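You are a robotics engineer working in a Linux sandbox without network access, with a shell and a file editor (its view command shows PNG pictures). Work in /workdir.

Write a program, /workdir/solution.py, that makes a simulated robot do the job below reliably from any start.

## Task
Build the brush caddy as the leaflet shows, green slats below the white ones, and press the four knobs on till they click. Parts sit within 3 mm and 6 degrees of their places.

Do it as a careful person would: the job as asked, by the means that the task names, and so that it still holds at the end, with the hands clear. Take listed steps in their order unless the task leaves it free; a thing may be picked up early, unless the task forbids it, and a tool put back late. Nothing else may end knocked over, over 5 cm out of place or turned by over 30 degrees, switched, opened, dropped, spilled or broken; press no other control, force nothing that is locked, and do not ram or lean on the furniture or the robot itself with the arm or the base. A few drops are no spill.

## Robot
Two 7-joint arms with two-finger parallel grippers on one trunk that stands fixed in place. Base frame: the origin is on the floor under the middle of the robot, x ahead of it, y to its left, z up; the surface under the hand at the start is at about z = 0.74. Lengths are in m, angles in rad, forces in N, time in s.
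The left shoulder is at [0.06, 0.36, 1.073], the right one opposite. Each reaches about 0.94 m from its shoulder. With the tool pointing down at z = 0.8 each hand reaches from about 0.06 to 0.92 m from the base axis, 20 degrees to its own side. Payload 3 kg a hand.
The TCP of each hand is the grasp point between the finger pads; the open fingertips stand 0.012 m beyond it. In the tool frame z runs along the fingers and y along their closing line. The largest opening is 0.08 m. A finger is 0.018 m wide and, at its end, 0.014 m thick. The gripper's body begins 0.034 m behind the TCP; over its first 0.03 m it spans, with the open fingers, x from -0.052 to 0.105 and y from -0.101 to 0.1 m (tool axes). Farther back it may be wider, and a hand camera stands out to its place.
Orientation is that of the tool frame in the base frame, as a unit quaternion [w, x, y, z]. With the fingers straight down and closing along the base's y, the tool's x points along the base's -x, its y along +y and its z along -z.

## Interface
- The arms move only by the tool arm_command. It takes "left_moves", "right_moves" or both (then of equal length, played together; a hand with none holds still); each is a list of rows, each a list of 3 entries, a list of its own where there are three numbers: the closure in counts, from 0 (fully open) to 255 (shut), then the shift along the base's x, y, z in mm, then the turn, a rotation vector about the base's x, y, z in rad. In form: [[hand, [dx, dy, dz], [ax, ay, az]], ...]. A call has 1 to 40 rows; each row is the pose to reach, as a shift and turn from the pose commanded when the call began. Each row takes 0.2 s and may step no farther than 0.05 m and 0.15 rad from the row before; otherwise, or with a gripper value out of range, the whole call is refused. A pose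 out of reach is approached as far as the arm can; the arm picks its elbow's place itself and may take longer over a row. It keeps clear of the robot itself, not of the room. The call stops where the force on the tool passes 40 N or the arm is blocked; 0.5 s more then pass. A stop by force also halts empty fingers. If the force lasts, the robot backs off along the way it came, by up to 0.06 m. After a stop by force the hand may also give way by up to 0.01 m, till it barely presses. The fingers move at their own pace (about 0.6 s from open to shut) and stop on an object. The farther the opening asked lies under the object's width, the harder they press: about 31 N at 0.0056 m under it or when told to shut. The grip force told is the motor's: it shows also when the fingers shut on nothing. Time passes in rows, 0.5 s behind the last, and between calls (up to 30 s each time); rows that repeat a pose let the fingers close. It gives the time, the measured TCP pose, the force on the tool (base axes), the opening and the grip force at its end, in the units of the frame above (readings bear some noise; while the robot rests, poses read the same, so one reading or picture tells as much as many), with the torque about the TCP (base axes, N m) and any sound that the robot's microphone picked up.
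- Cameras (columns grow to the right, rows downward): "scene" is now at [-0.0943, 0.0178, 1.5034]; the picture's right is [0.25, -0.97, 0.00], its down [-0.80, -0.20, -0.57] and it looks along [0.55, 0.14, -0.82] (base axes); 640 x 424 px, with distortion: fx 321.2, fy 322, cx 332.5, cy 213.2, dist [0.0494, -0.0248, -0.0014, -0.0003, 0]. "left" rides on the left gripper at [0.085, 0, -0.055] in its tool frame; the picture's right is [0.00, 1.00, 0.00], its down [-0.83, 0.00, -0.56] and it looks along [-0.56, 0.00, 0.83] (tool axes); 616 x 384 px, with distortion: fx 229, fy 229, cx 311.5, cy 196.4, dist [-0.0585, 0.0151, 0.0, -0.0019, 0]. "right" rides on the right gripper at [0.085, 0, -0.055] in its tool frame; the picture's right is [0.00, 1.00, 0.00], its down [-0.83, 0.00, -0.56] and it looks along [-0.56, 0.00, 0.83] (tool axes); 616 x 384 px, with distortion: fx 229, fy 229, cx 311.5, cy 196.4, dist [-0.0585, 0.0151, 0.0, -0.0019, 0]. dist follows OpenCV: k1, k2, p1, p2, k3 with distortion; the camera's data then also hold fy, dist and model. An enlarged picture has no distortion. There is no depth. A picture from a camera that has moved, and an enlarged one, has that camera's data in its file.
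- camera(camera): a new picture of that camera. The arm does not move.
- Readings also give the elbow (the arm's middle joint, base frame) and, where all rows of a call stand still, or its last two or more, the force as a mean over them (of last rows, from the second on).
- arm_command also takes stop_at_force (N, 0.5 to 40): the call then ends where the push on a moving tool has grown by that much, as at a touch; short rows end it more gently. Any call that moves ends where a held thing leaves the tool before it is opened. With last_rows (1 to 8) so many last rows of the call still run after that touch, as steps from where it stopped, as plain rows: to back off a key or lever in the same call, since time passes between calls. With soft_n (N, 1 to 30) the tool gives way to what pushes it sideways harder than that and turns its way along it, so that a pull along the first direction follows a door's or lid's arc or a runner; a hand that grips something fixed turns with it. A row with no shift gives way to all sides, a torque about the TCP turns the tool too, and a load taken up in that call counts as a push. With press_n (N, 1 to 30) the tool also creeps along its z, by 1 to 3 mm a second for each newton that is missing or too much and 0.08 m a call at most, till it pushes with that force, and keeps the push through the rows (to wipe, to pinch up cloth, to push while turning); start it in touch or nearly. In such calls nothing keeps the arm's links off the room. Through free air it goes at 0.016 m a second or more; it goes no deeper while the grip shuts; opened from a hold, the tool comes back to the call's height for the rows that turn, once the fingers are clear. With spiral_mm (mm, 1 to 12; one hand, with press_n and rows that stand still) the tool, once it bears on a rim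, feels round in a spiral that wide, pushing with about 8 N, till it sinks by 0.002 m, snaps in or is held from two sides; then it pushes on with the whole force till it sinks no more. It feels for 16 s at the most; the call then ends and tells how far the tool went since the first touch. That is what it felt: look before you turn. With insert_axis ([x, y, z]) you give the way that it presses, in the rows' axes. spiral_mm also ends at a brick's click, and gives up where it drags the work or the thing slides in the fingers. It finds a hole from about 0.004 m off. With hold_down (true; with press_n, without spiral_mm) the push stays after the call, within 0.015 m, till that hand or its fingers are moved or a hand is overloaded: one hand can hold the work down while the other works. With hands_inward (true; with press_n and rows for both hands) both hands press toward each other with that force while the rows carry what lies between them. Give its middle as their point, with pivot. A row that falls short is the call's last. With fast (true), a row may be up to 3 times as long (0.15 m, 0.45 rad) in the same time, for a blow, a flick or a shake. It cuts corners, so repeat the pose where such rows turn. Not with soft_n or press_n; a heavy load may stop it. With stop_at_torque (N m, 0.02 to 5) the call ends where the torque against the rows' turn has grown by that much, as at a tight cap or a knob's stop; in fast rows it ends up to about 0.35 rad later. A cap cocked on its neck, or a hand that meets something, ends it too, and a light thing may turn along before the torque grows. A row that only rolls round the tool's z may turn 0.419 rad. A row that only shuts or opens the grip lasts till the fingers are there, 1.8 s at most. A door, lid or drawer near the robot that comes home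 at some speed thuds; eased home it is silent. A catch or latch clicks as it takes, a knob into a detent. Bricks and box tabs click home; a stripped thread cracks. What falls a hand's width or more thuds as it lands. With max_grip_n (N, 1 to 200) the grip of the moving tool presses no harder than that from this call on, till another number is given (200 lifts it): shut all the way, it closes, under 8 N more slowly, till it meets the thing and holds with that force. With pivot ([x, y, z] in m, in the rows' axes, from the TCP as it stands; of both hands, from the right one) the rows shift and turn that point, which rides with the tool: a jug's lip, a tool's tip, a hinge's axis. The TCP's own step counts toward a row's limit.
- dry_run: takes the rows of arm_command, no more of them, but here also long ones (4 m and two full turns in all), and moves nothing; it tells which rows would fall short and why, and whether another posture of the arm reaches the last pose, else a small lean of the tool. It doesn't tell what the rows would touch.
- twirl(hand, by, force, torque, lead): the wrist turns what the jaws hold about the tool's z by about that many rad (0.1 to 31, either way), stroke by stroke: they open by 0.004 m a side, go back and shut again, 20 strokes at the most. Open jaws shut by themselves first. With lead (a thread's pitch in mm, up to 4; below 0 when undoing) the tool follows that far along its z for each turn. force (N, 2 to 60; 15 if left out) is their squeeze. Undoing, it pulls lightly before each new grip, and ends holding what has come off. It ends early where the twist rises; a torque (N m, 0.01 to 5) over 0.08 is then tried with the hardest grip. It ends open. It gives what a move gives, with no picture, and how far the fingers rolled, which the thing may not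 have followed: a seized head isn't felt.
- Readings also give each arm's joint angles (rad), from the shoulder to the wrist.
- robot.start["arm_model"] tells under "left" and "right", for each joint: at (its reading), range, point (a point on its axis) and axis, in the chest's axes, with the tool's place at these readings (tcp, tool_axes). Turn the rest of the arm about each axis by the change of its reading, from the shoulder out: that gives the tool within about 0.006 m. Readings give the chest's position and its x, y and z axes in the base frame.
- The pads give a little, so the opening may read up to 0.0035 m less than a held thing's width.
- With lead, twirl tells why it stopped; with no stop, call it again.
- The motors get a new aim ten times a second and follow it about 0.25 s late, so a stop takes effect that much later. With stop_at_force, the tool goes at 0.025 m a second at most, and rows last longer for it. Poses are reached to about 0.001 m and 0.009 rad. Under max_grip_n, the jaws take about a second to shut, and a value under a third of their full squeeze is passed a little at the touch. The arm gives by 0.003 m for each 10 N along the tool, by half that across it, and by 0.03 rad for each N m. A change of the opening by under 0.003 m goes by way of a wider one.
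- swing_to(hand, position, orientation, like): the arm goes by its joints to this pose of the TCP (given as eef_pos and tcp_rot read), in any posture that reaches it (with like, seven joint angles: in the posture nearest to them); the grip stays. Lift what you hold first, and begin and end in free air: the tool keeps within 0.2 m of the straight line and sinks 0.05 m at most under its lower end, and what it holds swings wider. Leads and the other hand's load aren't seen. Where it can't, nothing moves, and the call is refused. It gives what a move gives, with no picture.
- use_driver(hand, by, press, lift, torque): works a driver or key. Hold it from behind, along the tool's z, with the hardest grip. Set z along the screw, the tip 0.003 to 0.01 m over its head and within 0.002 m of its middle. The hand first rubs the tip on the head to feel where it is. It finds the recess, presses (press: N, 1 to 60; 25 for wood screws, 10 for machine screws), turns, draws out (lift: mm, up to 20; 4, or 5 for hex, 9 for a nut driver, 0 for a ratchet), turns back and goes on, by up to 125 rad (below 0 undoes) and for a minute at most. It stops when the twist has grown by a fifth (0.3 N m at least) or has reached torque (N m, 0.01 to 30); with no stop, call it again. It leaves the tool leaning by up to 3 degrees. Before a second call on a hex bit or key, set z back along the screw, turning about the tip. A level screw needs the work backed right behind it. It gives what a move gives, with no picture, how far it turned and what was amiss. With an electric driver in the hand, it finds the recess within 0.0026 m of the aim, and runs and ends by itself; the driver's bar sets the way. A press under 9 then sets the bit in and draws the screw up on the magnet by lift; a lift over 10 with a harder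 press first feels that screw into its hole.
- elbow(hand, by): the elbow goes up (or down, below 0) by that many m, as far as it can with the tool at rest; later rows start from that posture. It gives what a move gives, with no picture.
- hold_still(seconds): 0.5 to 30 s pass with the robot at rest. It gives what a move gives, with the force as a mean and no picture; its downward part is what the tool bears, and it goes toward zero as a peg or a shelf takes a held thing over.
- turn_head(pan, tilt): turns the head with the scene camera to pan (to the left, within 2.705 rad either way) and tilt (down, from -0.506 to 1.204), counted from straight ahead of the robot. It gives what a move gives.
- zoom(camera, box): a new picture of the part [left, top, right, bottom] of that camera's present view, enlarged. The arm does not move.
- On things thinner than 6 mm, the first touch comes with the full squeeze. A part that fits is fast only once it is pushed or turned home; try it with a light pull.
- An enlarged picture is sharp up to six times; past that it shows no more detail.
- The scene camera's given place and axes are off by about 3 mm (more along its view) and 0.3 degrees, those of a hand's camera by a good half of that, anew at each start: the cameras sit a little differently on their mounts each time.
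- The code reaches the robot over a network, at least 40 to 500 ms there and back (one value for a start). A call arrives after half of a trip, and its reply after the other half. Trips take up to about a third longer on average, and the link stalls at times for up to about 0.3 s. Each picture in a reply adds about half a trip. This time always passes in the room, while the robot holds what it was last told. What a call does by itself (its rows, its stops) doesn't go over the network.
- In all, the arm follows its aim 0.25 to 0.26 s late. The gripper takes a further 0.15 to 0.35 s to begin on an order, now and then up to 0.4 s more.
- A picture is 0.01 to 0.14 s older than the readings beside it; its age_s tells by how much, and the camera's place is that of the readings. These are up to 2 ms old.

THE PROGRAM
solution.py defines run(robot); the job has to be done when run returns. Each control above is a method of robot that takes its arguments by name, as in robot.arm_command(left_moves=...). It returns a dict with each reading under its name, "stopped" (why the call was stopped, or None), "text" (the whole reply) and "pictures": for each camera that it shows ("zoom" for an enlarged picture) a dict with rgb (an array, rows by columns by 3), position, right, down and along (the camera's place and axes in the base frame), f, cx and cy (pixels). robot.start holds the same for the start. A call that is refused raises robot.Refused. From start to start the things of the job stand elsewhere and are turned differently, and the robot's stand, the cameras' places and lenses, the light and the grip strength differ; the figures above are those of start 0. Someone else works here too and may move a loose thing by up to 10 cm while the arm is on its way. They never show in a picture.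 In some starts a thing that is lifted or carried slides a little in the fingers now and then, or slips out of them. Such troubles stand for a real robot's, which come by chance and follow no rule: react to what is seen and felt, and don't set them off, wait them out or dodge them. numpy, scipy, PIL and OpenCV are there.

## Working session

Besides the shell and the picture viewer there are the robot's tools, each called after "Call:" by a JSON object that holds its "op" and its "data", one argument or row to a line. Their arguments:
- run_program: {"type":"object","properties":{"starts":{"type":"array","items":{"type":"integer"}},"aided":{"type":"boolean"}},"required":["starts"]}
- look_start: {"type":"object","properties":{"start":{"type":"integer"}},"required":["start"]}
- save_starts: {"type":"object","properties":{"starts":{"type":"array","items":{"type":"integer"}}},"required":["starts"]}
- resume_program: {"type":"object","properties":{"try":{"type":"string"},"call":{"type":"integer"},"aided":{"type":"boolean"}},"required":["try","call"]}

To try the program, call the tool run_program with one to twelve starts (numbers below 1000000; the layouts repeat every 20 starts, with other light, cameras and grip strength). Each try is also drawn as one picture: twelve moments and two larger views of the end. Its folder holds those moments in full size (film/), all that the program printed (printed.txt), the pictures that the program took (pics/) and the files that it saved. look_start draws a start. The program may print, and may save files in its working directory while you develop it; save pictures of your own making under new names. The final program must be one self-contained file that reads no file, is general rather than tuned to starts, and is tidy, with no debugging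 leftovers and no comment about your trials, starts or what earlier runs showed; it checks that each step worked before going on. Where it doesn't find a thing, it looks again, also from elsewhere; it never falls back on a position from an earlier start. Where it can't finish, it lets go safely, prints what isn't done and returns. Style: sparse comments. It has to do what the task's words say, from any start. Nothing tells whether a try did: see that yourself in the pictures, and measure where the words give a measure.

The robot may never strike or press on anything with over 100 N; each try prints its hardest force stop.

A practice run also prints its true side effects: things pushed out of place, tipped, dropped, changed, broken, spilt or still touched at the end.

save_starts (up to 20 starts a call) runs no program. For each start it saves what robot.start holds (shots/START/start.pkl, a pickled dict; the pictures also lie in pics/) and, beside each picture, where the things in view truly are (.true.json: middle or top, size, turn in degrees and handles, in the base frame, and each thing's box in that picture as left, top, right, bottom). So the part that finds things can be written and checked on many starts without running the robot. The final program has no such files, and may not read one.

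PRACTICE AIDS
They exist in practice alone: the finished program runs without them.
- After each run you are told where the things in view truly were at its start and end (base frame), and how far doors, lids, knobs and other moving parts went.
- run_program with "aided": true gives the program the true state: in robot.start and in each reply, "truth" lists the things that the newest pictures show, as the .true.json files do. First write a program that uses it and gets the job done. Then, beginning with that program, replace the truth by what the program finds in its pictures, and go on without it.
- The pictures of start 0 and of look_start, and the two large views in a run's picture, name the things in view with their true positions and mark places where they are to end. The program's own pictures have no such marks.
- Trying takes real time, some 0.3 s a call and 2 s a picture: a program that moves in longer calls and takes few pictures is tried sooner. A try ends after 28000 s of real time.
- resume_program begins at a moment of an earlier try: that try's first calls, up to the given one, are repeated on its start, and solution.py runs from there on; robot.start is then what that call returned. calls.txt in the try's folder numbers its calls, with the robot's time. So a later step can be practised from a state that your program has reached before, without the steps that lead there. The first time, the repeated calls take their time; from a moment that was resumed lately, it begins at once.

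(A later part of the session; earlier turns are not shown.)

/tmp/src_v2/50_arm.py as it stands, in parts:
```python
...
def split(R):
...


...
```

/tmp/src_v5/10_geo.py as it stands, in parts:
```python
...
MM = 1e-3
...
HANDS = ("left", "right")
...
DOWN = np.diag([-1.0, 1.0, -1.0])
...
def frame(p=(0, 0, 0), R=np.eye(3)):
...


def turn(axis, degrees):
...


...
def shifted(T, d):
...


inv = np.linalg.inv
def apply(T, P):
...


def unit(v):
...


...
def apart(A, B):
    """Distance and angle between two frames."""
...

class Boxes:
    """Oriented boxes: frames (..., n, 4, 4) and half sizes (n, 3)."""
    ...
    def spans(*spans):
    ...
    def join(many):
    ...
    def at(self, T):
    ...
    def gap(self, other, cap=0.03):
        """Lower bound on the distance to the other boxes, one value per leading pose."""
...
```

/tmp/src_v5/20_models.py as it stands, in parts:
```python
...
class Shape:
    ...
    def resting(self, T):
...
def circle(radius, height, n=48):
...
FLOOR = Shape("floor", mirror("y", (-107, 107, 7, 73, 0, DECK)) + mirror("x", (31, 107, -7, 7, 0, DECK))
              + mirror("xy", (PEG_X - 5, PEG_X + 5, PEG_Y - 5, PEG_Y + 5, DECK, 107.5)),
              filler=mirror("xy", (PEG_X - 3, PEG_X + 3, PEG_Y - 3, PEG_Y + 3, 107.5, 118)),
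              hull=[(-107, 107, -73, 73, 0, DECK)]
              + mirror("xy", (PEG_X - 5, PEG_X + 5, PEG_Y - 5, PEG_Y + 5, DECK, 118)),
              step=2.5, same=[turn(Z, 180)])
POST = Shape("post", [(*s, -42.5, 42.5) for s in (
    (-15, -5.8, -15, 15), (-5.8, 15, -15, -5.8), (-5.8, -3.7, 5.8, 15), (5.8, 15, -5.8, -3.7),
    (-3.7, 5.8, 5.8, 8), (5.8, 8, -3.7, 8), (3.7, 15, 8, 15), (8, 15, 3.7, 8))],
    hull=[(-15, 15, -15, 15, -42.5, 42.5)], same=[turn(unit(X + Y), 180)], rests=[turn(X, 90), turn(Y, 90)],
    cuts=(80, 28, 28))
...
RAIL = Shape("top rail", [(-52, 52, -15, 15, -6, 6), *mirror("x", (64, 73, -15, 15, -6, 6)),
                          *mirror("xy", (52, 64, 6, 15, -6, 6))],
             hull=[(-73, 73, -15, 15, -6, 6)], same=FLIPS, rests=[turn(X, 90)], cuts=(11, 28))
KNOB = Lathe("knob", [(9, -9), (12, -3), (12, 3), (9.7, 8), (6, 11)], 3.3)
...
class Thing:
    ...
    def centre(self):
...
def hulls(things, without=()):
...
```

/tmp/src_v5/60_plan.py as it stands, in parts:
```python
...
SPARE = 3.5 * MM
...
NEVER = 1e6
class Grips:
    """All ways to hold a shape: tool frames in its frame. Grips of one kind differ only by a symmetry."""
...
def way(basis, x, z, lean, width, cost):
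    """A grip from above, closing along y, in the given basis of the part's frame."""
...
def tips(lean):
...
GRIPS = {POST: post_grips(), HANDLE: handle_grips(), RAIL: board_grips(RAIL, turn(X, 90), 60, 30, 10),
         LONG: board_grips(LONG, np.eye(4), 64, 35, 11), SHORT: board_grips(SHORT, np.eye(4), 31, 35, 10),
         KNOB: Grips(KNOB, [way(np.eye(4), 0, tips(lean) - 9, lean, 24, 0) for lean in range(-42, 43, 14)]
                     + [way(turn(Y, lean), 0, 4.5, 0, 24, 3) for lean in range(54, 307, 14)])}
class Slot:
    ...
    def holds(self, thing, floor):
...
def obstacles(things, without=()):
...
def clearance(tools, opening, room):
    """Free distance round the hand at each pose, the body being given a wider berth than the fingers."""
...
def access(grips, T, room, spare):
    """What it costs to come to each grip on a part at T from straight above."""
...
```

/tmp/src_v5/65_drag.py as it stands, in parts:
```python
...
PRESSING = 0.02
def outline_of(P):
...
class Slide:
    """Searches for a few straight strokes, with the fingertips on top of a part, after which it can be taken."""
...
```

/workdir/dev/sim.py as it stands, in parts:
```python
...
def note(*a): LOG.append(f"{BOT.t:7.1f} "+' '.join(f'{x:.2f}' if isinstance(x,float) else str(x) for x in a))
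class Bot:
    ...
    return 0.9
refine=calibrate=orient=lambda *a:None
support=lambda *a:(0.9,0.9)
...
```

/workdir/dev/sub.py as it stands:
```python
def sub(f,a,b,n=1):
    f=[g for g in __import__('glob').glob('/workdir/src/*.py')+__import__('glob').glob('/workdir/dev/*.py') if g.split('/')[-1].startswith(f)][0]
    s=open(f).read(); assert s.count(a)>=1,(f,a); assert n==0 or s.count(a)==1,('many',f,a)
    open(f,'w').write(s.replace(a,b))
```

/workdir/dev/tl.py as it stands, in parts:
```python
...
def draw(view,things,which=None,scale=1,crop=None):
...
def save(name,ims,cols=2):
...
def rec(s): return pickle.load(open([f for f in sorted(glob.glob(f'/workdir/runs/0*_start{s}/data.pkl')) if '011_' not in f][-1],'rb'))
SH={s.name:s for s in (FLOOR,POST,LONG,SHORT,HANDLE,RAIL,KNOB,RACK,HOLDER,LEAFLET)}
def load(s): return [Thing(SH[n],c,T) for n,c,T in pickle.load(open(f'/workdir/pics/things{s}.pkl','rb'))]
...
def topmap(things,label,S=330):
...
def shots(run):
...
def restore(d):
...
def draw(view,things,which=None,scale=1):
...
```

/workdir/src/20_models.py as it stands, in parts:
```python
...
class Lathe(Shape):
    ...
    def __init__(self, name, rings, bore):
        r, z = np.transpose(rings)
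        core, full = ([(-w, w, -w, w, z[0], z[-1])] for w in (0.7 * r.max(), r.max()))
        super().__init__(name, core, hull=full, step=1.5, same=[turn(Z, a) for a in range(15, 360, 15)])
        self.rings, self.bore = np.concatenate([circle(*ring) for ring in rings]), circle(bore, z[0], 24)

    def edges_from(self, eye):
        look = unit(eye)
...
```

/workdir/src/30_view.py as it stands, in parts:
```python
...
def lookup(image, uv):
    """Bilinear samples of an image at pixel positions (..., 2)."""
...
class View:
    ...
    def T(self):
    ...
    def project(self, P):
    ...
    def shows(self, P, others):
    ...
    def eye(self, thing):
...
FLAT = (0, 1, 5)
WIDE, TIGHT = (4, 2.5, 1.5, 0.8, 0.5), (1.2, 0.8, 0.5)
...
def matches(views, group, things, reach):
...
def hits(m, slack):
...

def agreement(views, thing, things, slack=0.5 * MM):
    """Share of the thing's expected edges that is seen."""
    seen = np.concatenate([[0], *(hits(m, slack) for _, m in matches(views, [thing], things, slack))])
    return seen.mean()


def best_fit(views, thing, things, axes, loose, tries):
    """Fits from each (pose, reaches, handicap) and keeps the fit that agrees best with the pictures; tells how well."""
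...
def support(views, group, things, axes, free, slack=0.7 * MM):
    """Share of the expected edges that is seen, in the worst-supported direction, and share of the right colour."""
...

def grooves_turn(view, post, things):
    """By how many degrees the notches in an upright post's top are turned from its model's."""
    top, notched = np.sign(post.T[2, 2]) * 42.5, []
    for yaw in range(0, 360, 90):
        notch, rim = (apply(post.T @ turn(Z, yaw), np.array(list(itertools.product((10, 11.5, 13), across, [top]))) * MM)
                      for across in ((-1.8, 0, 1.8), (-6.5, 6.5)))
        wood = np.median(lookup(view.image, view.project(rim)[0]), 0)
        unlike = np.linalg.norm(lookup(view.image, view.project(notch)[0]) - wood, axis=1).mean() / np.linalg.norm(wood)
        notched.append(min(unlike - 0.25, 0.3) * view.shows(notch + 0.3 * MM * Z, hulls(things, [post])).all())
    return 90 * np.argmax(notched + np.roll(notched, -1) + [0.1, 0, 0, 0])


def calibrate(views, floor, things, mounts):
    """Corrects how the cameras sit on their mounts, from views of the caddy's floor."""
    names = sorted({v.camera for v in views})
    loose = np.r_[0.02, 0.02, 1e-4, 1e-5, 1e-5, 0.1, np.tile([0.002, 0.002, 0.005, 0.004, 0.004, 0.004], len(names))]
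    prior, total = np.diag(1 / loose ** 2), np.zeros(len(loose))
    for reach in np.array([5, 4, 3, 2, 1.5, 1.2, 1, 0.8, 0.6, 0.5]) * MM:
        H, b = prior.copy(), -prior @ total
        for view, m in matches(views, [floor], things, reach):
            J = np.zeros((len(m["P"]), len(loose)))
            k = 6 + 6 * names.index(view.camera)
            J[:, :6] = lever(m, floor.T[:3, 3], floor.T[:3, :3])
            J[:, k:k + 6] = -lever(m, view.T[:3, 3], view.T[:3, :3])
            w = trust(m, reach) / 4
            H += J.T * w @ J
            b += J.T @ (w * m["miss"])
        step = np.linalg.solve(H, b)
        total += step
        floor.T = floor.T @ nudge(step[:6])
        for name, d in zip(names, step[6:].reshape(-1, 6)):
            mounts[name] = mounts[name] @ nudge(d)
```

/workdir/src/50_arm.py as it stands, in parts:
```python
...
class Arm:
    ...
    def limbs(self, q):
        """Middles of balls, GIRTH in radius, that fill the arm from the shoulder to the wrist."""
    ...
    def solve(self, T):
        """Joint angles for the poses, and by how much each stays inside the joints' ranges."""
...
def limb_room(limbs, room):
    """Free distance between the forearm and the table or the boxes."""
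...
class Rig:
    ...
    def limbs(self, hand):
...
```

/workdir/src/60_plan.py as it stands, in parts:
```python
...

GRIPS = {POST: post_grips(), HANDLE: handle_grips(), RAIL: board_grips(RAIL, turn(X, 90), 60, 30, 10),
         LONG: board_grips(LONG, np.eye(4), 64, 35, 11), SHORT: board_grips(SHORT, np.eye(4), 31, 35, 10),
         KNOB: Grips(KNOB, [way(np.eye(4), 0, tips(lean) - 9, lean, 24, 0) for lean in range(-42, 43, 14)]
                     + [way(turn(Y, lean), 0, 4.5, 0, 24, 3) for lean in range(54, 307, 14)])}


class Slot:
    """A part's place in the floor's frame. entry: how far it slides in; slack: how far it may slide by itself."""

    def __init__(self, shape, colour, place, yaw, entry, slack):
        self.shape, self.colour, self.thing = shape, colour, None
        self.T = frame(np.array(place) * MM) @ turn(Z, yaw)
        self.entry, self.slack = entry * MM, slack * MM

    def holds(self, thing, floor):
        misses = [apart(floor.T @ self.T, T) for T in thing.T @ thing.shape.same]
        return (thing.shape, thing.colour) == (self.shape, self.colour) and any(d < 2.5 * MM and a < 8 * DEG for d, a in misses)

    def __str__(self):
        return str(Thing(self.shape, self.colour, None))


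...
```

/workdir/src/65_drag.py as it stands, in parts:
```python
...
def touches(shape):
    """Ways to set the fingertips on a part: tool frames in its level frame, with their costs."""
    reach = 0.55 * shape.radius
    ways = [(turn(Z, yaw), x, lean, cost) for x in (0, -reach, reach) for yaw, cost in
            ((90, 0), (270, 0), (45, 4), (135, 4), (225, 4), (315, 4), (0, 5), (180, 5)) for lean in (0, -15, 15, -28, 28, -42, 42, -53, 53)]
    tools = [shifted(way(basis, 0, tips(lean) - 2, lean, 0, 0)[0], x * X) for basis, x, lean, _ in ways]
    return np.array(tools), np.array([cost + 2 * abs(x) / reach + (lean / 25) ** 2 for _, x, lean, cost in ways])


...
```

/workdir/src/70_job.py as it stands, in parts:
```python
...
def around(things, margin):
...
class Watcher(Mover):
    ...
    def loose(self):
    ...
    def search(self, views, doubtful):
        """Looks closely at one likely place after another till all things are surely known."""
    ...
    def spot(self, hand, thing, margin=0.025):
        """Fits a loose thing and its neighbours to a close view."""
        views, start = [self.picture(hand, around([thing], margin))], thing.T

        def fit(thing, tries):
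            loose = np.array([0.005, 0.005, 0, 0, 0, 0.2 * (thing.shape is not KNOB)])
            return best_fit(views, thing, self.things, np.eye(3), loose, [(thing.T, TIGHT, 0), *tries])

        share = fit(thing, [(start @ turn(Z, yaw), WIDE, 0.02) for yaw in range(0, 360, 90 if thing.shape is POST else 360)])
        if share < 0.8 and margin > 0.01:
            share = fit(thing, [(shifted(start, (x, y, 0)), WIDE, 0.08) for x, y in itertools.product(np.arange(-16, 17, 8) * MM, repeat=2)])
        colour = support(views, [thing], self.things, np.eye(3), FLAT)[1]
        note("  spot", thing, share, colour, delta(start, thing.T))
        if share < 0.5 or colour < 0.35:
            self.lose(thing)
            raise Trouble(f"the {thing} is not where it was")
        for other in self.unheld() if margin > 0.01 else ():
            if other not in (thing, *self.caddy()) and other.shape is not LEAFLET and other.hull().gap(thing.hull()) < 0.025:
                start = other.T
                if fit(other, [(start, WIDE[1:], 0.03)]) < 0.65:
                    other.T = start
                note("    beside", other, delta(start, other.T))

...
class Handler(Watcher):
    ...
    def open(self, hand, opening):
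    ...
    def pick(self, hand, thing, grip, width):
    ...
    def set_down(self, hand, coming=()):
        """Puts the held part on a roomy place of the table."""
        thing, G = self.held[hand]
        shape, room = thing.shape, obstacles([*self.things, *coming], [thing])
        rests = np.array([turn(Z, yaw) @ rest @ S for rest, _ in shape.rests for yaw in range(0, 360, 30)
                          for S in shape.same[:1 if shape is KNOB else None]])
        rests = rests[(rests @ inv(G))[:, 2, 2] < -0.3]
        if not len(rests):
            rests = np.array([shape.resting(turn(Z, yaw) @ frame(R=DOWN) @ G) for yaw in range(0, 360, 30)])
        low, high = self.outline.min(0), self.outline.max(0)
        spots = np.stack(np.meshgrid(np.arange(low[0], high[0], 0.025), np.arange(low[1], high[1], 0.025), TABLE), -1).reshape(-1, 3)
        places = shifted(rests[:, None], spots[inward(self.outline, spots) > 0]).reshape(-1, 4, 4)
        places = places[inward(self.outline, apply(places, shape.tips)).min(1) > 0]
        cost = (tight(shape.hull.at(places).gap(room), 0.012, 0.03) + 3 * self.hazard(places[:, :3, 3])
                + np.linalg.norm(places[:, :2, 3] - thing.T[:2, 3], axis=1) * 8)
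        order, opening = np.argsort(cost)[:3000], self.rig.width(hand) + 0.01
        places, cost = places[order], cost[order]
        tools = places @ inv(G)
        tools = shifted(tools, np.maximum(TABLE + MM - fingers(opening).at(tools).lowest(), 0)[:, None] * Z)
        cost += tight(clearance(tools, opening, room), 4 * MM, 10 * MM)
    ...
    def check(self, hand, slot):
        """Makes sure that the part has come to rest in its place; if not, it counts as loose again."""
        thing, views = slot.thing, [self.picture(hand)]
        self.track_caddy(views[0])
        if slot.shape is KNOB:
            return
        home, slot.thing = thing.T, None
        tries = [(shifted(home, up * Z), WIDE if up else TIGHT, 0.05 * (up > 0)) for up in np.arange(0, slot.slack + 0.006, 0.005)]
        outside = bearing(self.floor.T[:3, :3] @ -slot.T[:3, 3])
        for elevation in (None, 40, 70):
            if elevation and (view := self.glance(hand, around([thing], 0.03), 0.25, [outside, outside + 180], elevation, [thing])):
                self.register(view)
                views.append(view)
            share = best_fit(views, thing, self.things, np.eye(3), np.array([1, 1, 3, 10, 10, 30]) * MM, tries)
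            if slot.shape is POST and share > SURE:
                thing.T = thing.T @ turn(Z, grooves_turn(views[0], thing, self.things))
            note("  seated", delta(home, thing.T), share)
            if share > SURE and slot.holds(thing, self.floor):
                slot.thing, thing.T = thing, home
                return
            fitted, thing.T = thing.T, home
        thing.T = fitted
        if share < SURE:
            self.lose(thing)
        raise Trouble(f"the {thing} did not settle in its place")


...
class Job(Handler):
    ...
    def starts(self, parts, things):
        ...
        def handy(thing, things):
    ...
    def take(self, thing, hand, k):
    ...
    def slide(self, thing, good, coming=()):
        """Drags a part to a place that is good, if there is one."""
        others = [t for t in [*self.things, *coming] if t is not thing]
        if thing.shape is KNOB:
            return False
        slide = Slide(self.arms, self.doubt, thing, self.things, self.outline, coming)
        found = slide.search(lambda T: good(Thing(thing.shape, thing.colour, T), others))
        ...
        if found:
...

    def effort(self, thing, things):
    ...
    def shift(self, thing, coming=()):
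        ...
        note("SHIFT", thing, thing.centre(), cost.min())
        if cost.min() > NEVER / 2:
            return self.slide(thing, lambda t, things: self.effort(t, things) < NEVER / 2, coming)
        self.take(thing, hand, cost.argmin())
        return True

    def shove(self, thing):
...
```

View /workdir/pics/show.png

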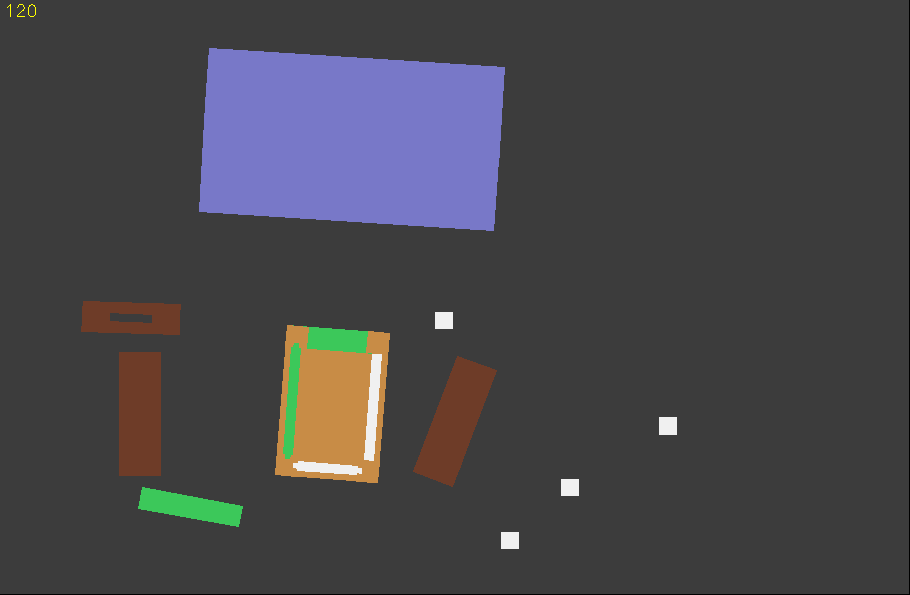

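```bash
cd /workdir; export OMP_NUM_THREADS=1; cat > /tmp/a.py <<'E'
exec(open('/workdir/dev/t28.py').read())
r=[t for t in job.loose() if t.shape is RAIL][0]; print(r.centre(), r.T[:3,0], job.arms['left'].range.T)
sl=Slide(job.arms,job.doubt,r,job.things,job.outline); arm=job.arms['left']
def rep(tools,op,cost,n):
    cl=clearance(shifted(tools,np.array([0,0.03,0.08])[:,None,None]*Z),op,sl.room).min(0)
    q,play=arm.solve(tools); q2,play2=arm.solve(shifted(tools,0.1*Z)); lr=np.minimum(limb_room(arm.limbs(q),sl.room),limb_room(arm.limbs(q2),sl.room))
    sc=np.minimum(np.minimum(cl/0.01,(np.minimum(play,play2)-0.1)/0.3),lr/0.02)
    for k in np.argsort(-sc)[:n]: print(k,round(cost[k],1),'clear',round(cl[k]*1000,1),'play',play[k].round(2),play2[k].round(2),'limb',lr[k].round(3),tools[k,:3,2].round(2),q[k].round(2))
rep(sl.start@sl.touches,PRESSING,sl.effort,8); print()
g=GRIPS[RAIL]; ok=(r.T@g.T)[:,2,2]<-0.3
rep((r.T@g.T)[ok],0.037,g.cost[ok],8)
E
python3 /tmp/a.py 021_start120 153
cat > /tmp/b.py <<'E'
exec(open('/workdir/dev/tl.py').read()); ims=[]
for run,j in (('019_start102',2),('021_start121',2),('021_start121',0),('019_start100',2)):
    S=shots(run); log=open(f'runs/{run}/log.txt').read().splitlines()
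    n=[int(l.split()[2][1:]) for l in log if ' seated ' in l][j]
    v,things=restore(dict(S[n],things=S[n+1]['things']))
    th=min([t for t in things if t.shape is POST],key=lambda t:np.linalg.norm((t.T-v.tool)[:2,3])); home=th.T
    best_fit([v],th,things,np.eye(3),np.array([1,1,3,10,10,30])*MM,[(home,TIGHT,0)])
    u=v.project(apply(th.T,np.array([[0,0,.0425*np.sign(th.T[2,2])]]))[0])[0]
    for im in (draw(v,things,[],4),draw(v,things,[th],4)): ims.append(cv2.getRectSubPix(im,(300,300),tuple(map(float,u*4))))
save('show',ims,4)
E
python3 /tmp/b.py
```

```text
[0.275 0.378 0.746] [0.176 0.984 0.   ] [[-2.862 -1.728 -2.862  0.105 -2.862 -0.576 -3.648]
 [ 2.862  1.728  2.862  3.037  2.862  3.124  2.077]]
125 10.5 clear 2.3 play 0.34 0.26 limb 0.034 [-0.66 -0.46 -0.6 ] [-0.19  0.37  0.04  2.7   0.42  0.98  0.05]
51 6.8 clear 1.6 play 0.25 0.2 limb 0.019 [-0.55 -0.38 -0.74] [-0.26  0.28  0.03  2.78  0.34  0.81  0.05]
159 4.8 clear 1.6 play 0.3 0.25 limb 0.033 [-0.66  0.12 -0.74] [-0.11  0.3  -0.02  2.73 -0.27  0.84 -0.06]
195 8.8 clear 1.6 play 0.31 0.26 limb 0.026 [-0.55 -0.38 -0.74] [-0.37  0.3   0.02  2.73  0.22  0.84  0.05]
15 2.8 clear 1.1 play 0.27 0.23 limb 0.028 [-0.66  0.12 -0.74] [ 0.01  0.28 -0.01  2.76 -0.16  0.83 -0.03]
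17 4.5 clear 1.1 play 0.41 0.35 limb 0.048 [-0.79  0.14 -0.6 ] [ 0.03  0.4  -0.01  2.63 -0.15  1.04 -0.03]
193 7.3 clear 10.0 play 0.15 0.1 limb 0.004 [-0.39 -0.27 -0.88] [-0.32  0.19  0.02  2.89  0.27  0.55  0.05]
147 3.3 clear 5.8 play 0.14 0.09 limb 0.005 [-0.46  0.08 -0.88] [-0.18  0.18 -0.03  2.89 -0.33  0.55 -3.2 ]

107 3.8 clear -3.7 play 0.24 0.14 limb -0.021 [-0.11 -0.63 -0.77] [-0.62  0.3   0.06  2.8   0.78  0.72  0.07]
100 3.4 clear -3.7 play 0.22 0.12 limb -0.027 [-0.11 -0.63 -0.77] [-0.59  0.29  0.06  2.82  0.82  0.71  0.06]
93 3.1 clear -2.1 play 0.2 0.1 limb -0.032 [-0.11 -0.63 -0.77] [-0.55  0.28  0.06  2.83  0.86  0.7   0.05]
86 2.9 clear 3.2 play 0.19 0.07 limb -0.035 [-0.11 -0.63 -0.77] [-0.52  0.28  0.06  2.85  0.9   0.7   0.04]
79 2.7 clear 7.1 play 0.18 0.05 limb -0.038 [-0.11 -0.63 -0.77] [-0.48  0.27  0.06  2.86  0.95  0.69  0.02]
108 3.8 clear -20.4 play 0.24 0.14 limb -0.021 [-0.11 -0.63 -0.77] [-0.62  0.3   0.06  2.8   0.78  0.72 -3.07]
117 3.4 clear -20.4 play 0.22 0.12 limb -0.027 [-0.11 -0.63 -0.77] [-0.59  0.29  0.06  2.82  0.82  0.71 -3.08]
126 3.1 clear -20.4 play 0.2 0.1 limb -0.032 [-0.11 -0.63 -0.77] [-0.55  0.28  0.06  2.83  0.86  0.7  -3.09]
```

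View /workdir/pics/show.png

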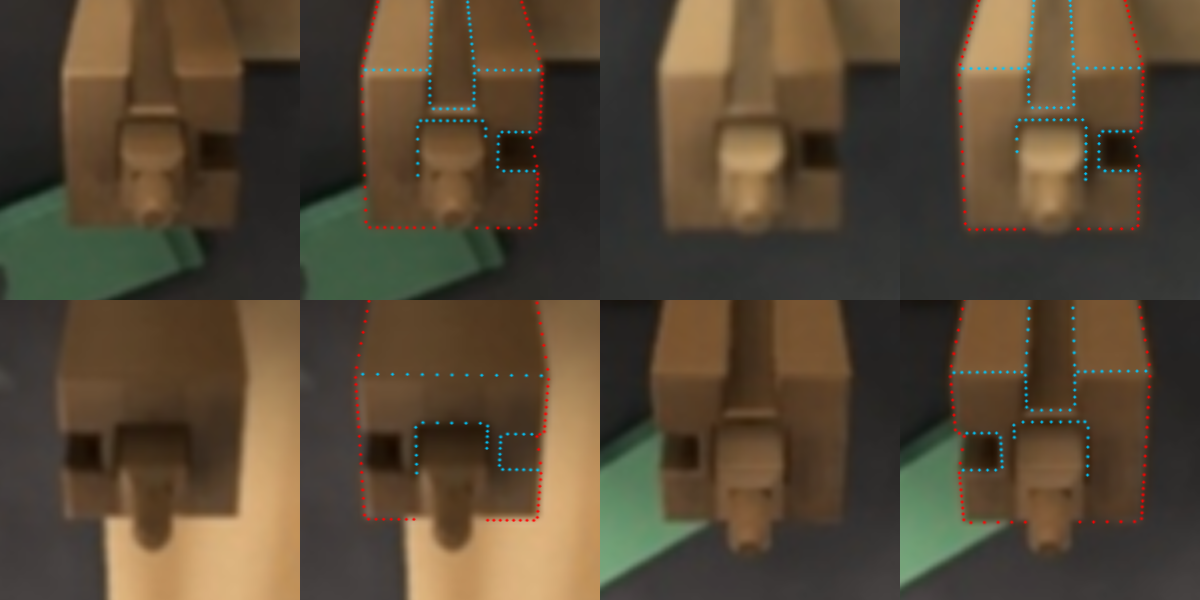

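```bash
cd /workdir; export OMP_NUM_THREADS=1; cat > /tmp/b.py <<'E'
exec(open('/workdir/dev/tl.py').read())
def lat(view,post,things):
    top=np.sign(post.T[2,2])*42.5; notched=[]
    for yaw in range(0,360,90):
        T=post.T@turn(Z,yaw)
        notch,rim=(apply(T,np.array(list(itertools.product((10,11.5,13),a,[top])))*MM) for a in ((-1.8,0,1.8),(-6.5,6.5)))
        wood=np.median(lookup(view.image,view.project(rim)[0]),0)
        un=np.linalg.norm(lookup(view.image,view.project(notch)[0])-wood,axis=1).mean()/np.linalg.norm(wood)
        side=abs(T[:3,0]@unit((view.T[:3,3]-T[:3,3])*[1,1,0]))<0.75
        notched.append(min(un-0.25,0.3)*side*view.shows(notch+0.3*MM*Z,hulls(things,[post])).all())
    return notched+np.roll(notched,-1)
A=[];B=[]
for d in sorted(glob.glob('runs/019_*')+glob.glob('runs/02[01]_*')):
    run=d[5:]; S=shots(run); log=open(d+'/log.txt').read().splitlines(); o=[]
    for n in [int(l.split()[2][1:]) for l in log if ' seated ' in l][:4]:
        if n+1 not in S: continue
        v,things=restore(dict(S[n],things=S[n+1]['things']))
        th=min([t for t in things if t.shape is POST],key=lambda t:np.linalg.norm((t.T-v.tool)[:2,3])); home=th.T; r=[]
        best_fit([v],th,things,np.eye(3),np.array([1,1,3,10,10,30])*MM,[(home,TIGHT,0)]); home=th.T; L=lat(v,th,things); N=[]
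        for yaw in (0,90,180,270):
            th.T=home@turn(Z,yaw); m=next(matches([v],[th],things,0.5*MM))[1]; h=hits(m,0.5*MM); r.append((2*h-1).sum()); N.append(len(h))
        r=np.array(r)/np.mean(N); c=r+0.3*L
        o.append(f"{r[0]-r[1:].max():+.2f}|{c[0]-c[1:].max():+.2f}")
    print(run[-3:],*o,end='; ')
E
python3 /tmp/b.py
```

```text
100 +0.11|+0.24 +0.10|+0.11 +0.12|+0.24 +0.12|+0.23; 101 +0.09|+0.17 +0.12|+0.26 +0.08|+0.18; 102 +0.14|+0.21 +0.17|+0.17 +0.10|+0.25 +0.14|+0.18; 103 +0.12|+0.17 +0.15|+0.20 +0.11|+0.26 +0.08|+0.10; 104 +0.01|+0.13 +0.17|+0.27 +0.18|+0.30 +0.10|+0.23; 106 +0.13|+0.27 +0.13|+0.27 +0.11|+0.19 +0.11|+0.25; 105 +0.11|+0.26 +0.13|+0.22 +0.21|+0.30; 107 +0.08|+0.22 +0.12|+0.18 +0.16|+0.16 +0.21|+0.24; 108 +0.06|+0.20 +0.19|+0.20 +0.12|+0.27 +0.15|+0.24; 109 +0.19|+0.32 +0.08|+0.15 +0.09|+0.21 +0.03|+0.19; 110 +0.07|+0.16 +0.10|+0.22 +0.09|+0.09 +0.17|+0.26; 111 +0.07|+0.21 +0.23|+0.33 +0.11|+0.26 +0.12|+0.14; 112 +0.10|+0.10 +0.12|+0.23 +0.14|+0.30 +0.17|+0.17; 113 +0.08|+0.22 +0.08|+0.23 +0.05|+0.15 +0.12|+0.26; 114 +0.05|+0.05 +0.07|+0.09 +0.17|+0.31 +0.15|+0.23; 115 +0.07|+0.18 +0.09|+0.14 +0.13|+0.16 +0.10|+0.25; 116 +0.10|+0.15 +0.15|+0.30 +0.10|+0.18 +0.03|+0.03; 117 +0.11|+0.23 +0.16|+0.31 +0.09|+0.23 +0.11|+0.11; 118 +0.12|+0.27 +0.17|+0.30 +0.13|+0.26 +0.06|+0.16; 119 +0.18|+0.24 +0.14|+0.24 +0.16|+0.28 +0.02|+0.02; 120 +0.09|+0.20 +0.19|+0.25 +0.05|+0.05 +0.08|+0.19; 121 -0.16|-0.30 +0.08|+0.21 +0.20|+0.29 +0.20|+0.27; 
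```

```bash
cd /workdir; export OMP_NUM_THREADS=1; cat > /tmp/b.py <<'E'
exec(open('/workdir/dev/tl.py').read())
H=[];C=[]
for d in sorted(glob.glob('runs/019_*')+glob.glob('runs/02[01]_*')):
    run=d[5:]; S=shots(run); log=open(d+'/log.txt').read().splitlines(); o=[]
    for i,l in enumerate(log):
        if ' spot post' not in l: continue
        n=int(l.split()[2][1:])
        if n+1 not in S: continue
        v,things=restore(S[n]); posts=[t for t in things if t.shape is POST]
        if not posts: continue
        th=min(posts,key=lambda t:np.linalg.norm((t.T-v.tool)[:2,3])); home=th.T; r=[]
        loose=np.array([5,5,0,0,0,200])*MM
        best_fit([v],th,things,np.eye(3),loose,[(home,TIGHT,0)]+[(home@turn(Z,y),WIDE,0.02) for y in range(0,360,90)]); old=th.T
        sh=best_fit([v],th,things,np.eye(3),loose,[(home,TIGHT,0),(home,WIDE,0.02)]); home=th.T; N=[]
        k=int(np.argmin([apart(home@turn(Z,y),old)[1] for y in range(0,360,90)]))
        for yaw in (0,90,180,270):
            th.T=home@turn(Z,yaw); h=np.concatenate([[0],*(hits(m,0.5*MM) for _,m in matches([v],[th],things,0.5*MM))]); r.append((2*h-1).sum()); N.append(len(h))
        r=np.roll(np.array(r)/np.mean(N),-k); mg=r[0]-r[1:].max(); close='closed' in ' '.join(log[i+1:i+3])
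        (C if close else H).append(mg)
        if mg<0.06: print(run,n,'close' if close else 'hover',round(mg,2),round(sh,2),'k',k,'up',th.T[2,2].round(1))
print(np.percentile(H,[0,5,25,50]),np.percentile(C,[0,5,25,50]))
E
python3 /tmp/b.py
```

```text
020_start109 62 close 0.0 0.97 k 0 up 0.0
020_start109 63 close 0.02 0.97 k 0 up 0.0
020_start111 24 close 0.04 0.92 k 0 up 1.0
021_start114 29 hover 0.05 0.68 k 3 up 1.0
021_start114 37 close -0.02 0.69 k 0 up 1.0
021_start118 33 hover 0.06 0.85 k 1 up 1.0
021_start118 35 close -0.1 0.95 k 0 up 1.0
021_start121 28 close 0.04 0.64 k 3 up 1.0
021_start121 35 close 0.05 0.65 k 0 up 1.0
021_start121 49 close 0.03 0.68 k 0 up 1.0
[0.05 0.1  0.13 0.16] [-0.1   0.07  0.12  0.14]
```

```bash
cd /workdir; export OMP_NUM_THREADS=1; cat > /tmp/e2.py <<'E'
exec(open('/workdir/dev/sub.py').read())
s=open('/workdir/src/30_view.py').read(); a=s.index('def grooves_turn'); b=s.index('def calibrate')
s=s[:a]+'''def find_grooves(views, post, things):
    """Gives a post's model the quarter turn at which the most of its edges are seen and the fewest missed."""
    start, rated = post.T, []
    for yaw in range(0, 360, 90):
        post.T = start @ turn(Z, yaw)
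        rated.append(((2 * sightings(views, post, things) - 1 + 0.03 * (yaw == 0)).sum(), post.T))
    post.T = max(rated, key=lambda r: r[0])[1]


'''+s[b:]
open('/workdir/src/30_view.py','w').write(s)
sub('30','''def agreement(views, thing, things, slack=0.5 * MM):
    """Share of the thing's expected edges that is seen."""
    seen = np.concatenate([[0], *(hits(m, slack) for _, m in matches(views, [thing], things, slack))])
    return seen.mean()
''','''def sightings(views, thing, things, slack=0.5 * MM):
    return np.concatenate([[0], *(hits(m, slack) for _, m in matches(views, [thing], things, slack))])


def agreement(views, thing, things):
    """Share of the thing's expected edges that is seen."""
    return sightings(views, thing, things).mean()
''')
sub('70','''                thing.T = thing.T @ turn(Z, grooves_turn(views[0], thing, self.things))
''','''                find_grooves(views, thing, self.things)
''')
sub('70','''        share = fit(thing, [(start @ turn(Z, yaw), WIDE, 0.02) for yaw in range(0, 360, 90 if thing.shape is POST else 360)])
''','''        share = fit(thing, [(start, WIDE, 0.02)])
''')
sub('70','''        colour = support(views, [thing], self.things, np.eye(3), FLAT)[1]
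        note("  spot"''','''        if thing.shape is POST and margin > 0.01:
            find_grooves(views, thing, self.things)
            share = fit(thing, [])
        colour = support(views, [thing], self.things, np.eye(3), FLAT)[1]
        note("  spot"''')
sub('65','for lean in (0, -15, 15, -28, 28, -42, 42, -53, 53)]','for lean in (0, -15, 15, -27, 27, -35, 35, -43, 43, -53, 53)]')
E
python3 /tmp/e2.py; grep -n "agreement(" src/* dev/*.py | grep -v '^dev/t[0-9]' | cut -c1-140
cat > /tmp/a.py <<'E'
exec(open('/workdir/dev/t28.py').read())
r=[t for t in job.loose() if t.shape is RAIL][0]; print(r.centre())
sl=Slide(job.arms,job.doubt,r,job.things,job.outline)
print([(h,int(k),round(float(c),1)) for h,k,c in sl.handy(sl.start)])
for b in (9,1e5):
    t=time.time(); f=sl.search(lambda T: job.effort(Thing(RAIL,'green',T),[x for x in job.things if x is not r])<b); print(b,f and (f[0],[(h,L[:2,3]) for h,_,L in f[1]]),time.time()-t)
E
python3 /tmp/a.py 021_start120 153
```

```text
src/30_view.py:183:def agreement(views, thing, things):
src/30_view.py:194:        share = agreement(views, thing, things)
src/70_job.py:279:        note("calibrated", [round(agreement([v], self.floor, self.things), 2) for v in views], *(delta(np.eye(4), self.rig
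src/70_job.py:280:        if min(agreement([view], self.floor, self.things) for view in views) < 0.35:
[0.275 0.378 0.746]
[('left', 193, 5.7), ('left', 61, 9.7), ('left', 237, 9.8), ('right', 3, 11.8), ('right', 15, 11.8), ('right', 1, 12.0), ('right', 13, 12.0), ('left', 153, 13.9)]
9 (np.float64(22.098348228415173), [('left', array([0.296, 0.411])), ('left', array([0.296, 0.411])), ('left', array([0.295, 0.421]))]) 9.765802383422852
100000.0 (np.float64(14.940759042664677), [('left', array([0.296, 0.411])), ('left', array([0.296, 0.411]))]) 3.451504945755005
```

```bash
cd /workdir; export OMP_NUM_THREADS=1; cat > /tmp/e3.py <<'E'
exec(open('/workdir/dev/sub.py').read())
sub('60','''GRIPS = {POST''','''def knob_grips():
    """Grips for an upright knob, grips that also take it from lying on its side, and any others."""
    ways = [way(np.eye(4), 0, tips(lean) - 9, lean, 24, 0) for lean in range(-42, 43, 14)]
    ways += [way(np.eye(4), s * 4, tips(lean) - 9, s * lean, 24, 1) for s in (-1, 1) for lean in (42, 49, 56)]
    ways += [way(turn(Y, s * lean), 0, 5, 0, 24, 3 + lean / 30) for s in (-1, 1) for lean in range(68, 181, 15)]
    return Grips(KNOB, ways + [way(turn(X, s * 90), 0, 5, 0, 20, 10) for s in (-1, 1)])


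GRIPS = {POST''')
sub('60','''         KNOB: Grips(KNOB, [way(np.eye(4), 0, tips(lean) - 9, lean, 24, 0) for lean in range(-42, 43, 14)]
                     + [way(turn(Y, lean), 0, 4.5, 0, 24, 3) for lean in range(54, 307, 14)])}
''','''         KNOB: knob_grips()}
''')
sub('20','''        self.rings, self.bore = np.concatenate([circle(*ring) for ring in rings]), circle(bore, z[0], 24)
''','''        self.rings, self.bore = np.concatenate([circle(*ring) for ring in rings]), circle(bore, z[0], 24)
        self.tips = self.rings[::6]
''')
sub('70','''        rests = np.array([turn(Z, yaw) @ rest @ S for rest, _ in shape.rests for yaw in range(0, 360, 30)
                          for S in shape.same[:1 if shape is KNOB else None]])
        rests = rests[(rests @ inv(G))[:, 2, 2] < -0.3]
        if not len(rests):
            rests = np.array([shape.resting(turn(Z, yaw) @ frame(R=DOWN) @ G) for yaw in range(0, 360, 30)])
''','''        rests = [turn(Z, yaw) @ rest for rest in rests_from(shape, G) for yaw in range(0, 360, 30)]
''')
sub('70','''places = shifted(rests[:, None], spots''','''places = shifted(np.array(rests)[:, None], spots''')
sub('60','''class Slot:''','''def rests_from(shape, G):
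    """How a part that is held so can be left on the table; a knob that cannot be stood up is laid on its side."""
    rests = [rest @ S for rest, _ in shape.rests for S in shape.same[:1 if shape is KNOB else None]]
    others = [turn(Y, lean) @ frame(R=DOWN) @ G for lean in sorted(range(-45, 46, 5), key=abs)]
    other = min(others, key=lambda T: round(abs(T[2, 2]), 2) * (shape is KNOB))
    return [T for T in rests if (T @ inv(G))[2, 2] < (-0.5 if shape is KNOB else -0.3)] or [shape.resting(other)]


class Slot:''')
E
python3 /tmp/e3.py; sed -i 's/^refine=calibrate=orient=lambda \*a:None/refine=calibrate=orient=find_grooves=lambda *a:None\nagreement=lambda *a:0.9\nBoxes_hide=Boxes.hide/' dev/sim.py; cat dev/sim2.py; (timeout 550 python3 dev/sim2.py 100 133 > /tmp/o1.txt 2>&1 &  timeout 550 python3 dev/sim2.py 108 125 > /tmp/o2.txt 2>&1; wait); cat /tmp/o1.txt /tmp/o2.txt | cut -c1-250
```

```text
# dry run with parts dropped or moved at random: python3 dev/sim2.py N..
import sys; ARGS=sys.argv[1:]
exec(open('/workdir/dev/sim.py').read().split("if __name__")[0])
def land(job,thing,P,far,tumble):
    room=obstacles(job.things,[thing])
    for _ in range(400):
        sh=thing.shape
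        if not tumble: R=turn(Z,rng.normal(0,15))@frame(R=thing.T[:3,:3]); z=thing.T[2,3]
        elif sh is KNOB:
            tilt=rng.choice([0,27,90,115,141,180]); R=turn(Z,rng.uniform(0,360))@turn(Y,tilt); z=TABLE-apply(R,KNOB.rings)[:,2].min()
        else:
            R=turn(Z,rng.uniform(0,360))@sh.rests[{POST:rng.integers(0,3),RAIL:0}.get(sh,1)][0]; z=TABLE+R[2,3]; R=frame(R=R[:3,:3])
        a=rng.uniform(0,7); d=far*rng.random()**.7
        T=shifted(R,[P[0]+d*np.cos(a),P[1]+d*np.sin(a),z]); T=shifted(T,-(R[:3,:3]@sh.middle)*[1,1,0])
        if sh.hull.at(T).gap(room)>0 and inward(job.outline,T[:3,3])>-0.03: return T
        far+=0.0005
def search(self,views,doubtful):
    for t in self.lost:
        if t not in self.things: t.T=t.true; self.things.append(t); note('  found',t,t.centre(),t.T[2,:3])
Watcher.search=search
_swing=Rig.swing; _spot=Watcher.spot
def swing(self,hand,T,posture,*a):
    if hand in job.held and not hasattr(job.held[hand][0],'seen'):
        t=job.held[hand][0]; t.seen=1
        if rng.random()<(0.5 if t.shape is KNOB else 0.2):
            t.true=land(job,t,t.centre()+rng.random()**2*(T-self.pose(hand))[:3,3],0.06,True); note('INJECT',t); return 'the held thing left the tool'
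    return _swing(self,hand,T,posture,*a)
Rig.swing=swing
def spot(self,hand,thing,*a):
    if not a and not hasattr(thing,'moved') and not rack_of(thing,self.things) and thing.shape is not HANDLE:
        thing.moved=1
        if rng.random()<0.1:
            thing.true=land(self,thing,thing.centre(),0.1,False); note('INJECT move',thing); self.lose(thing); raise Trouble('moved')
    return _spot(self,hand,thing,*a)
Watcher.spot=spot
for arg in ARGS:
    S=int(arg)%20+40; rng=np.random.default_rng(int(arg)); LOG.clear(); ROUTES=[]; BOT=Bot(rec(S)['start']); t0=time.time()
    def identify(views,wanted,known): return [] if known else load(S)
    job=Job(BOT); BOT.arms=job.arms
    try: job.build(); end='DONE'
    except Trouble as e: end='GAVE UP '+str(e)
    except Exception: end=traceback.format_exc()
    open(f'/tmp/sim{arg}.txt','w').write('\n'.join(LOG)); n=lambda w:sum(w in l for l in LOG)
    pickle.dump([(t.shape.name,t.colour,t.T) for t in job.things],open(f'/tmp/end{arg}.pkl','wb'))
    print(arg,end,f"t={BOT.t:.0f} cpu={time.time()-t0:.0f} inject {n('INJECT')} trouble {n('TROUBLE')} meet {n('meeting')} drag {n('DRAG')} down {n('SET DOWN')} shove {n('SHOVE')} oor {n('OUT OF')}",flush=True)
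100 DONE t=1576 cpu=44 inject 4 trouble 4 meet 9 drag 3 down 0 shove 0 oor 0
133 DONE t=1684 cpu=60 inject 7 trouble 7 meet 9 drag 1 down 0 shove 0 oor 0
108 GAVE UP there is no way to take a knob t=2120 cpu=83 inject 10 trouble 17 meet 11 drag 0 down 0 shove 0 oor 0
125 DONE t=1744 cpu=59 inject 7 trouble 7 meet 9 drag 5 down 0 shove 0 oor 0
```

```bash
cd /workdir; export OMP_NUM_THREADS=1; cat > /tmp/a.py <<'E'
import sys; N=int(sys.argv[1]); sys.argv=sys.argv[:1]; S=N%20+40
exec(open('/workdir/dev/sim.py').read().split("if __name__")[0])
np.set_printoptions(precision=3)
BOT=Bot(rec(S)['start']); job=Job(BOT); BOT.arms=job.arms
job.things=[Thing(SH[n],c,T) for n,c,T in pickle.load(open(f'/tmp/end{N}.pkl','rb'))]; job.floor=next(t for t in job.things if t.shape is FLOOR); job.site=job.floor.T
job.outline=outline_of(around(load(S),0))
for s in [s for st in job.steps for s in st]: s.thing=next((t for t in job.things if s.holds(t,job.floor)),None)
k=job.loose()[0]; print(k,k.centre(),(inv(job.floor.T)@k.T)[:3,2:].T, job.floor.T[:3,3],job.floor.T[:3,0])
g=GRIPS[KNOB]; room=obstacles(job.things,[k]); a=access(g,k.T,room,SPARE); print('access',(a<NEVER/2).sum(),'free',(access(g,k.T,Boxes.spans(),SPARE)<NEVER/2).sum())
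for i in np.flatnonzero(a<NEVER/2)[:8]: print(a[i],(k.T@g.T[i])[:3,2],[job.arms[h].solve((k.T@g.T[i])[None])[1] for h in HANDS])
st=job.starts(job.caddy()[1:],job.things); print([(str(t),h,round(c.min(),1)) for t,h,c in st if c.min()<NEVER/2])
caddy,rest=job.caddy(),[t for t in job.things if t not in job.caddy()]
for way in circle(1,0,8)/MM:
    path=frame(np.outer(np.linspace(0,.04,9),way)); moved=[Thing(t.shape,t.colour,path[-1]@t.T) for t in caddy]
    print(way,round(hulls(caddy).at(path).gap(obstacles(rest)).min(),3),job.effort(k,rest+moved))
save('show',[topmap(job.things,'x',600)],1)
E
python3 /tmp/a.py 108
```

```text
knob [0.366 0.063 0.752] [[ 0.902 -0.093 -0.423]
 [ 0.026 -0.111  0.012]] [0.474 0.101 0.74 ] [ 0.099 -0.995 -0.   ]
access 0 free 11
[('knob', 'left', np.float64(2.3)), ('knob', 'right', np.float64(2.3)), ('knob', 'left', np.float64(2.3)), ('knob', 'right', np.float64(2.3)), ('knob', 'left', np.float64(2.4)), ('knob', 'right', np.float64(2.9))]
[1. 0. 0.] 0.025 1000000.0
[0.707 0.707 0.   ] 0.023 1000000.0
[0. 1. 0.] 0.011 1000000.0
[-0.707  0.707  0.   ] -0.0 1000000.0
[-1.  0.  0.] -0.015 2000000.0
[-0.707 -0.707  0.   ] -0.006 1000000.0
[-0. -1.  0.] 0.021 1000000.0
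[ 0.707 -0.707  0.   ] 0.025 1000000.0
```

View /workdir/pics/show.png

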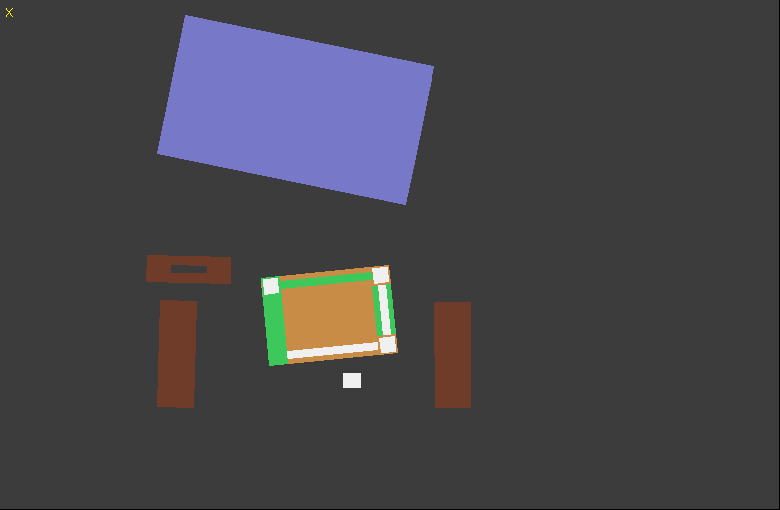

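```bash
cd /workdir; export OMP_NUM_THREADS=1; cat > /tmp/e4.py <<'E'
exec(open('/workdir/dev/sub.py').read())
sub('60','''    return Grips(KNOB, ways + [way(turn(X, s * 90), 0, 5, 0, 20, 10) for s in (-1, 1)])
''','''    return Grips(KNOB, ways)
''')
sub('70','''        if thing.shape is KNOB:
            return False
        slide = Slide''','''        if thing.shape is KNOB:
            return False
        slide = Slide''')
sub('70','''        if cost.min() > NEVER / 2:
            return self.slide(thing, lambda t, things: self.effort(t, things) < NEVER / 2, coming)
        self.take(thing, hand, cost.argmin())
        return True
''','''        if cost.min() < NEVER / 2:
            self.take(thing, hand, cost.argmin())
            return True
        if thing.shape is KNOB:
            return self.pluck(thing, coming)
        return self.slide(thing, lambda t, things: self.effort(t, things) < NEVER / 2, coming)

    def pluck(self, knob, coming):
        """Moves a knob that lies awry to a roomier place, holding it like a ball; tells whether that is possible."""
        ball = Thing(KNOB, knob.colour, frame(knob.T[:3, 3]))
        _, hand, cost = min(self.starts([ball], [t for t in self.things if t is not knob]), key=lambda start: start[2].min())
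        if cost.min() > NEVER / 2:
            return False
        self.attempt = hand, ball.T @ GRIPS[KNOB].T[cost.argmin()]
        self.pick(hand, knob, inv(knob.T) @ self.attempt[1], 23.5 * MM)
        if self.held:
            self.set_down(hand, coming)
        return True
''')
E
python3 /tmp/e4.py; (timeout 570 python3 dev/sim2.py 108 201 203 205 207 209 211 213 > /tmp/o1.txt 2>&1 &  timeout 570 python3 dev/sim2.py 200 202 204 206 208 210 212 214 > /tmp/o2.txt 2>&1; wait); cat /tmp/o1.txt /tmp/o2.txt | cut -c1-250
```

```text
108 DONE t=2063 cpu=80 inject 10 trouble 10 meet 11 drag 0 down 2 shove 0 oor 0
201 DONE t=1525 cpu=48 inject 6 trouble 6 meet 8 drag 0 down 0 shove 0 oor 0
203 DONE t=1819 cpu=70 inject 10 trouble 10 meet 9 drag 2 down 0 shove 1 oor 0
205 DONE t=1672 cpu=52 inject 6 trouble 6 meet 9 drag 4 down 0 shove 0 oor 0
207 DONE t=1578 cpu=46 inject 7 trouble 7 meet 6 drag 0 down 1 shove 0 oor 0
209 GAVE UP the work does not get on t=3842 cpu=97 inject 6 trouble 6 meet 8 drag 1 down 42 shove 0 oor 0
211 DONE t=2196 cpu=57 inject 7 trouble 11 meet 9 drag 3 down 3 shove 0 oor 0
213 DONE t=1377 cpu=37 inject 5 trouble 5 meet 5 drag 1 down 0 shove 0 oor 0
200 DONE t=1675 cpu=56 inject 6 trouble 6 meet 9 drag 3 down 0 shove 0 oor 0
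202 GAVE UP there was no good place to put the knob down t=2359 cpu=53 inject 8 trouble 15 meet 8 drag 0 down 1 shove 0 oor 0
204 DONE t=1483 cpu=51 inject 5 trouble 5 meet 9 drag 0 down 0 shove 0 oor 0
206 DONE t=1305 cpu=35 inject 3 trouble 3 meet 7 drag 0 down 0 shove 0 oor 0
208 DONE t=1418 cpu=53 inject 3 trouble 3 meet 8 drag 0 down 0 shove 0 oor 0
210 DONE t=1438 cpu=43 inject 5 trouble 5 meet 6 drag 1 down 0 shove 0 oor 0
212 DONE t=1372 cpu=44 inject 2 trouble 2 meet 7 drag 2 down 0 shove 0 oor 0
214 DONE t=1667 cpu=49 inject 8 trouble 8 meet 9 drag 0 down 0 shove 0 oor 0
```

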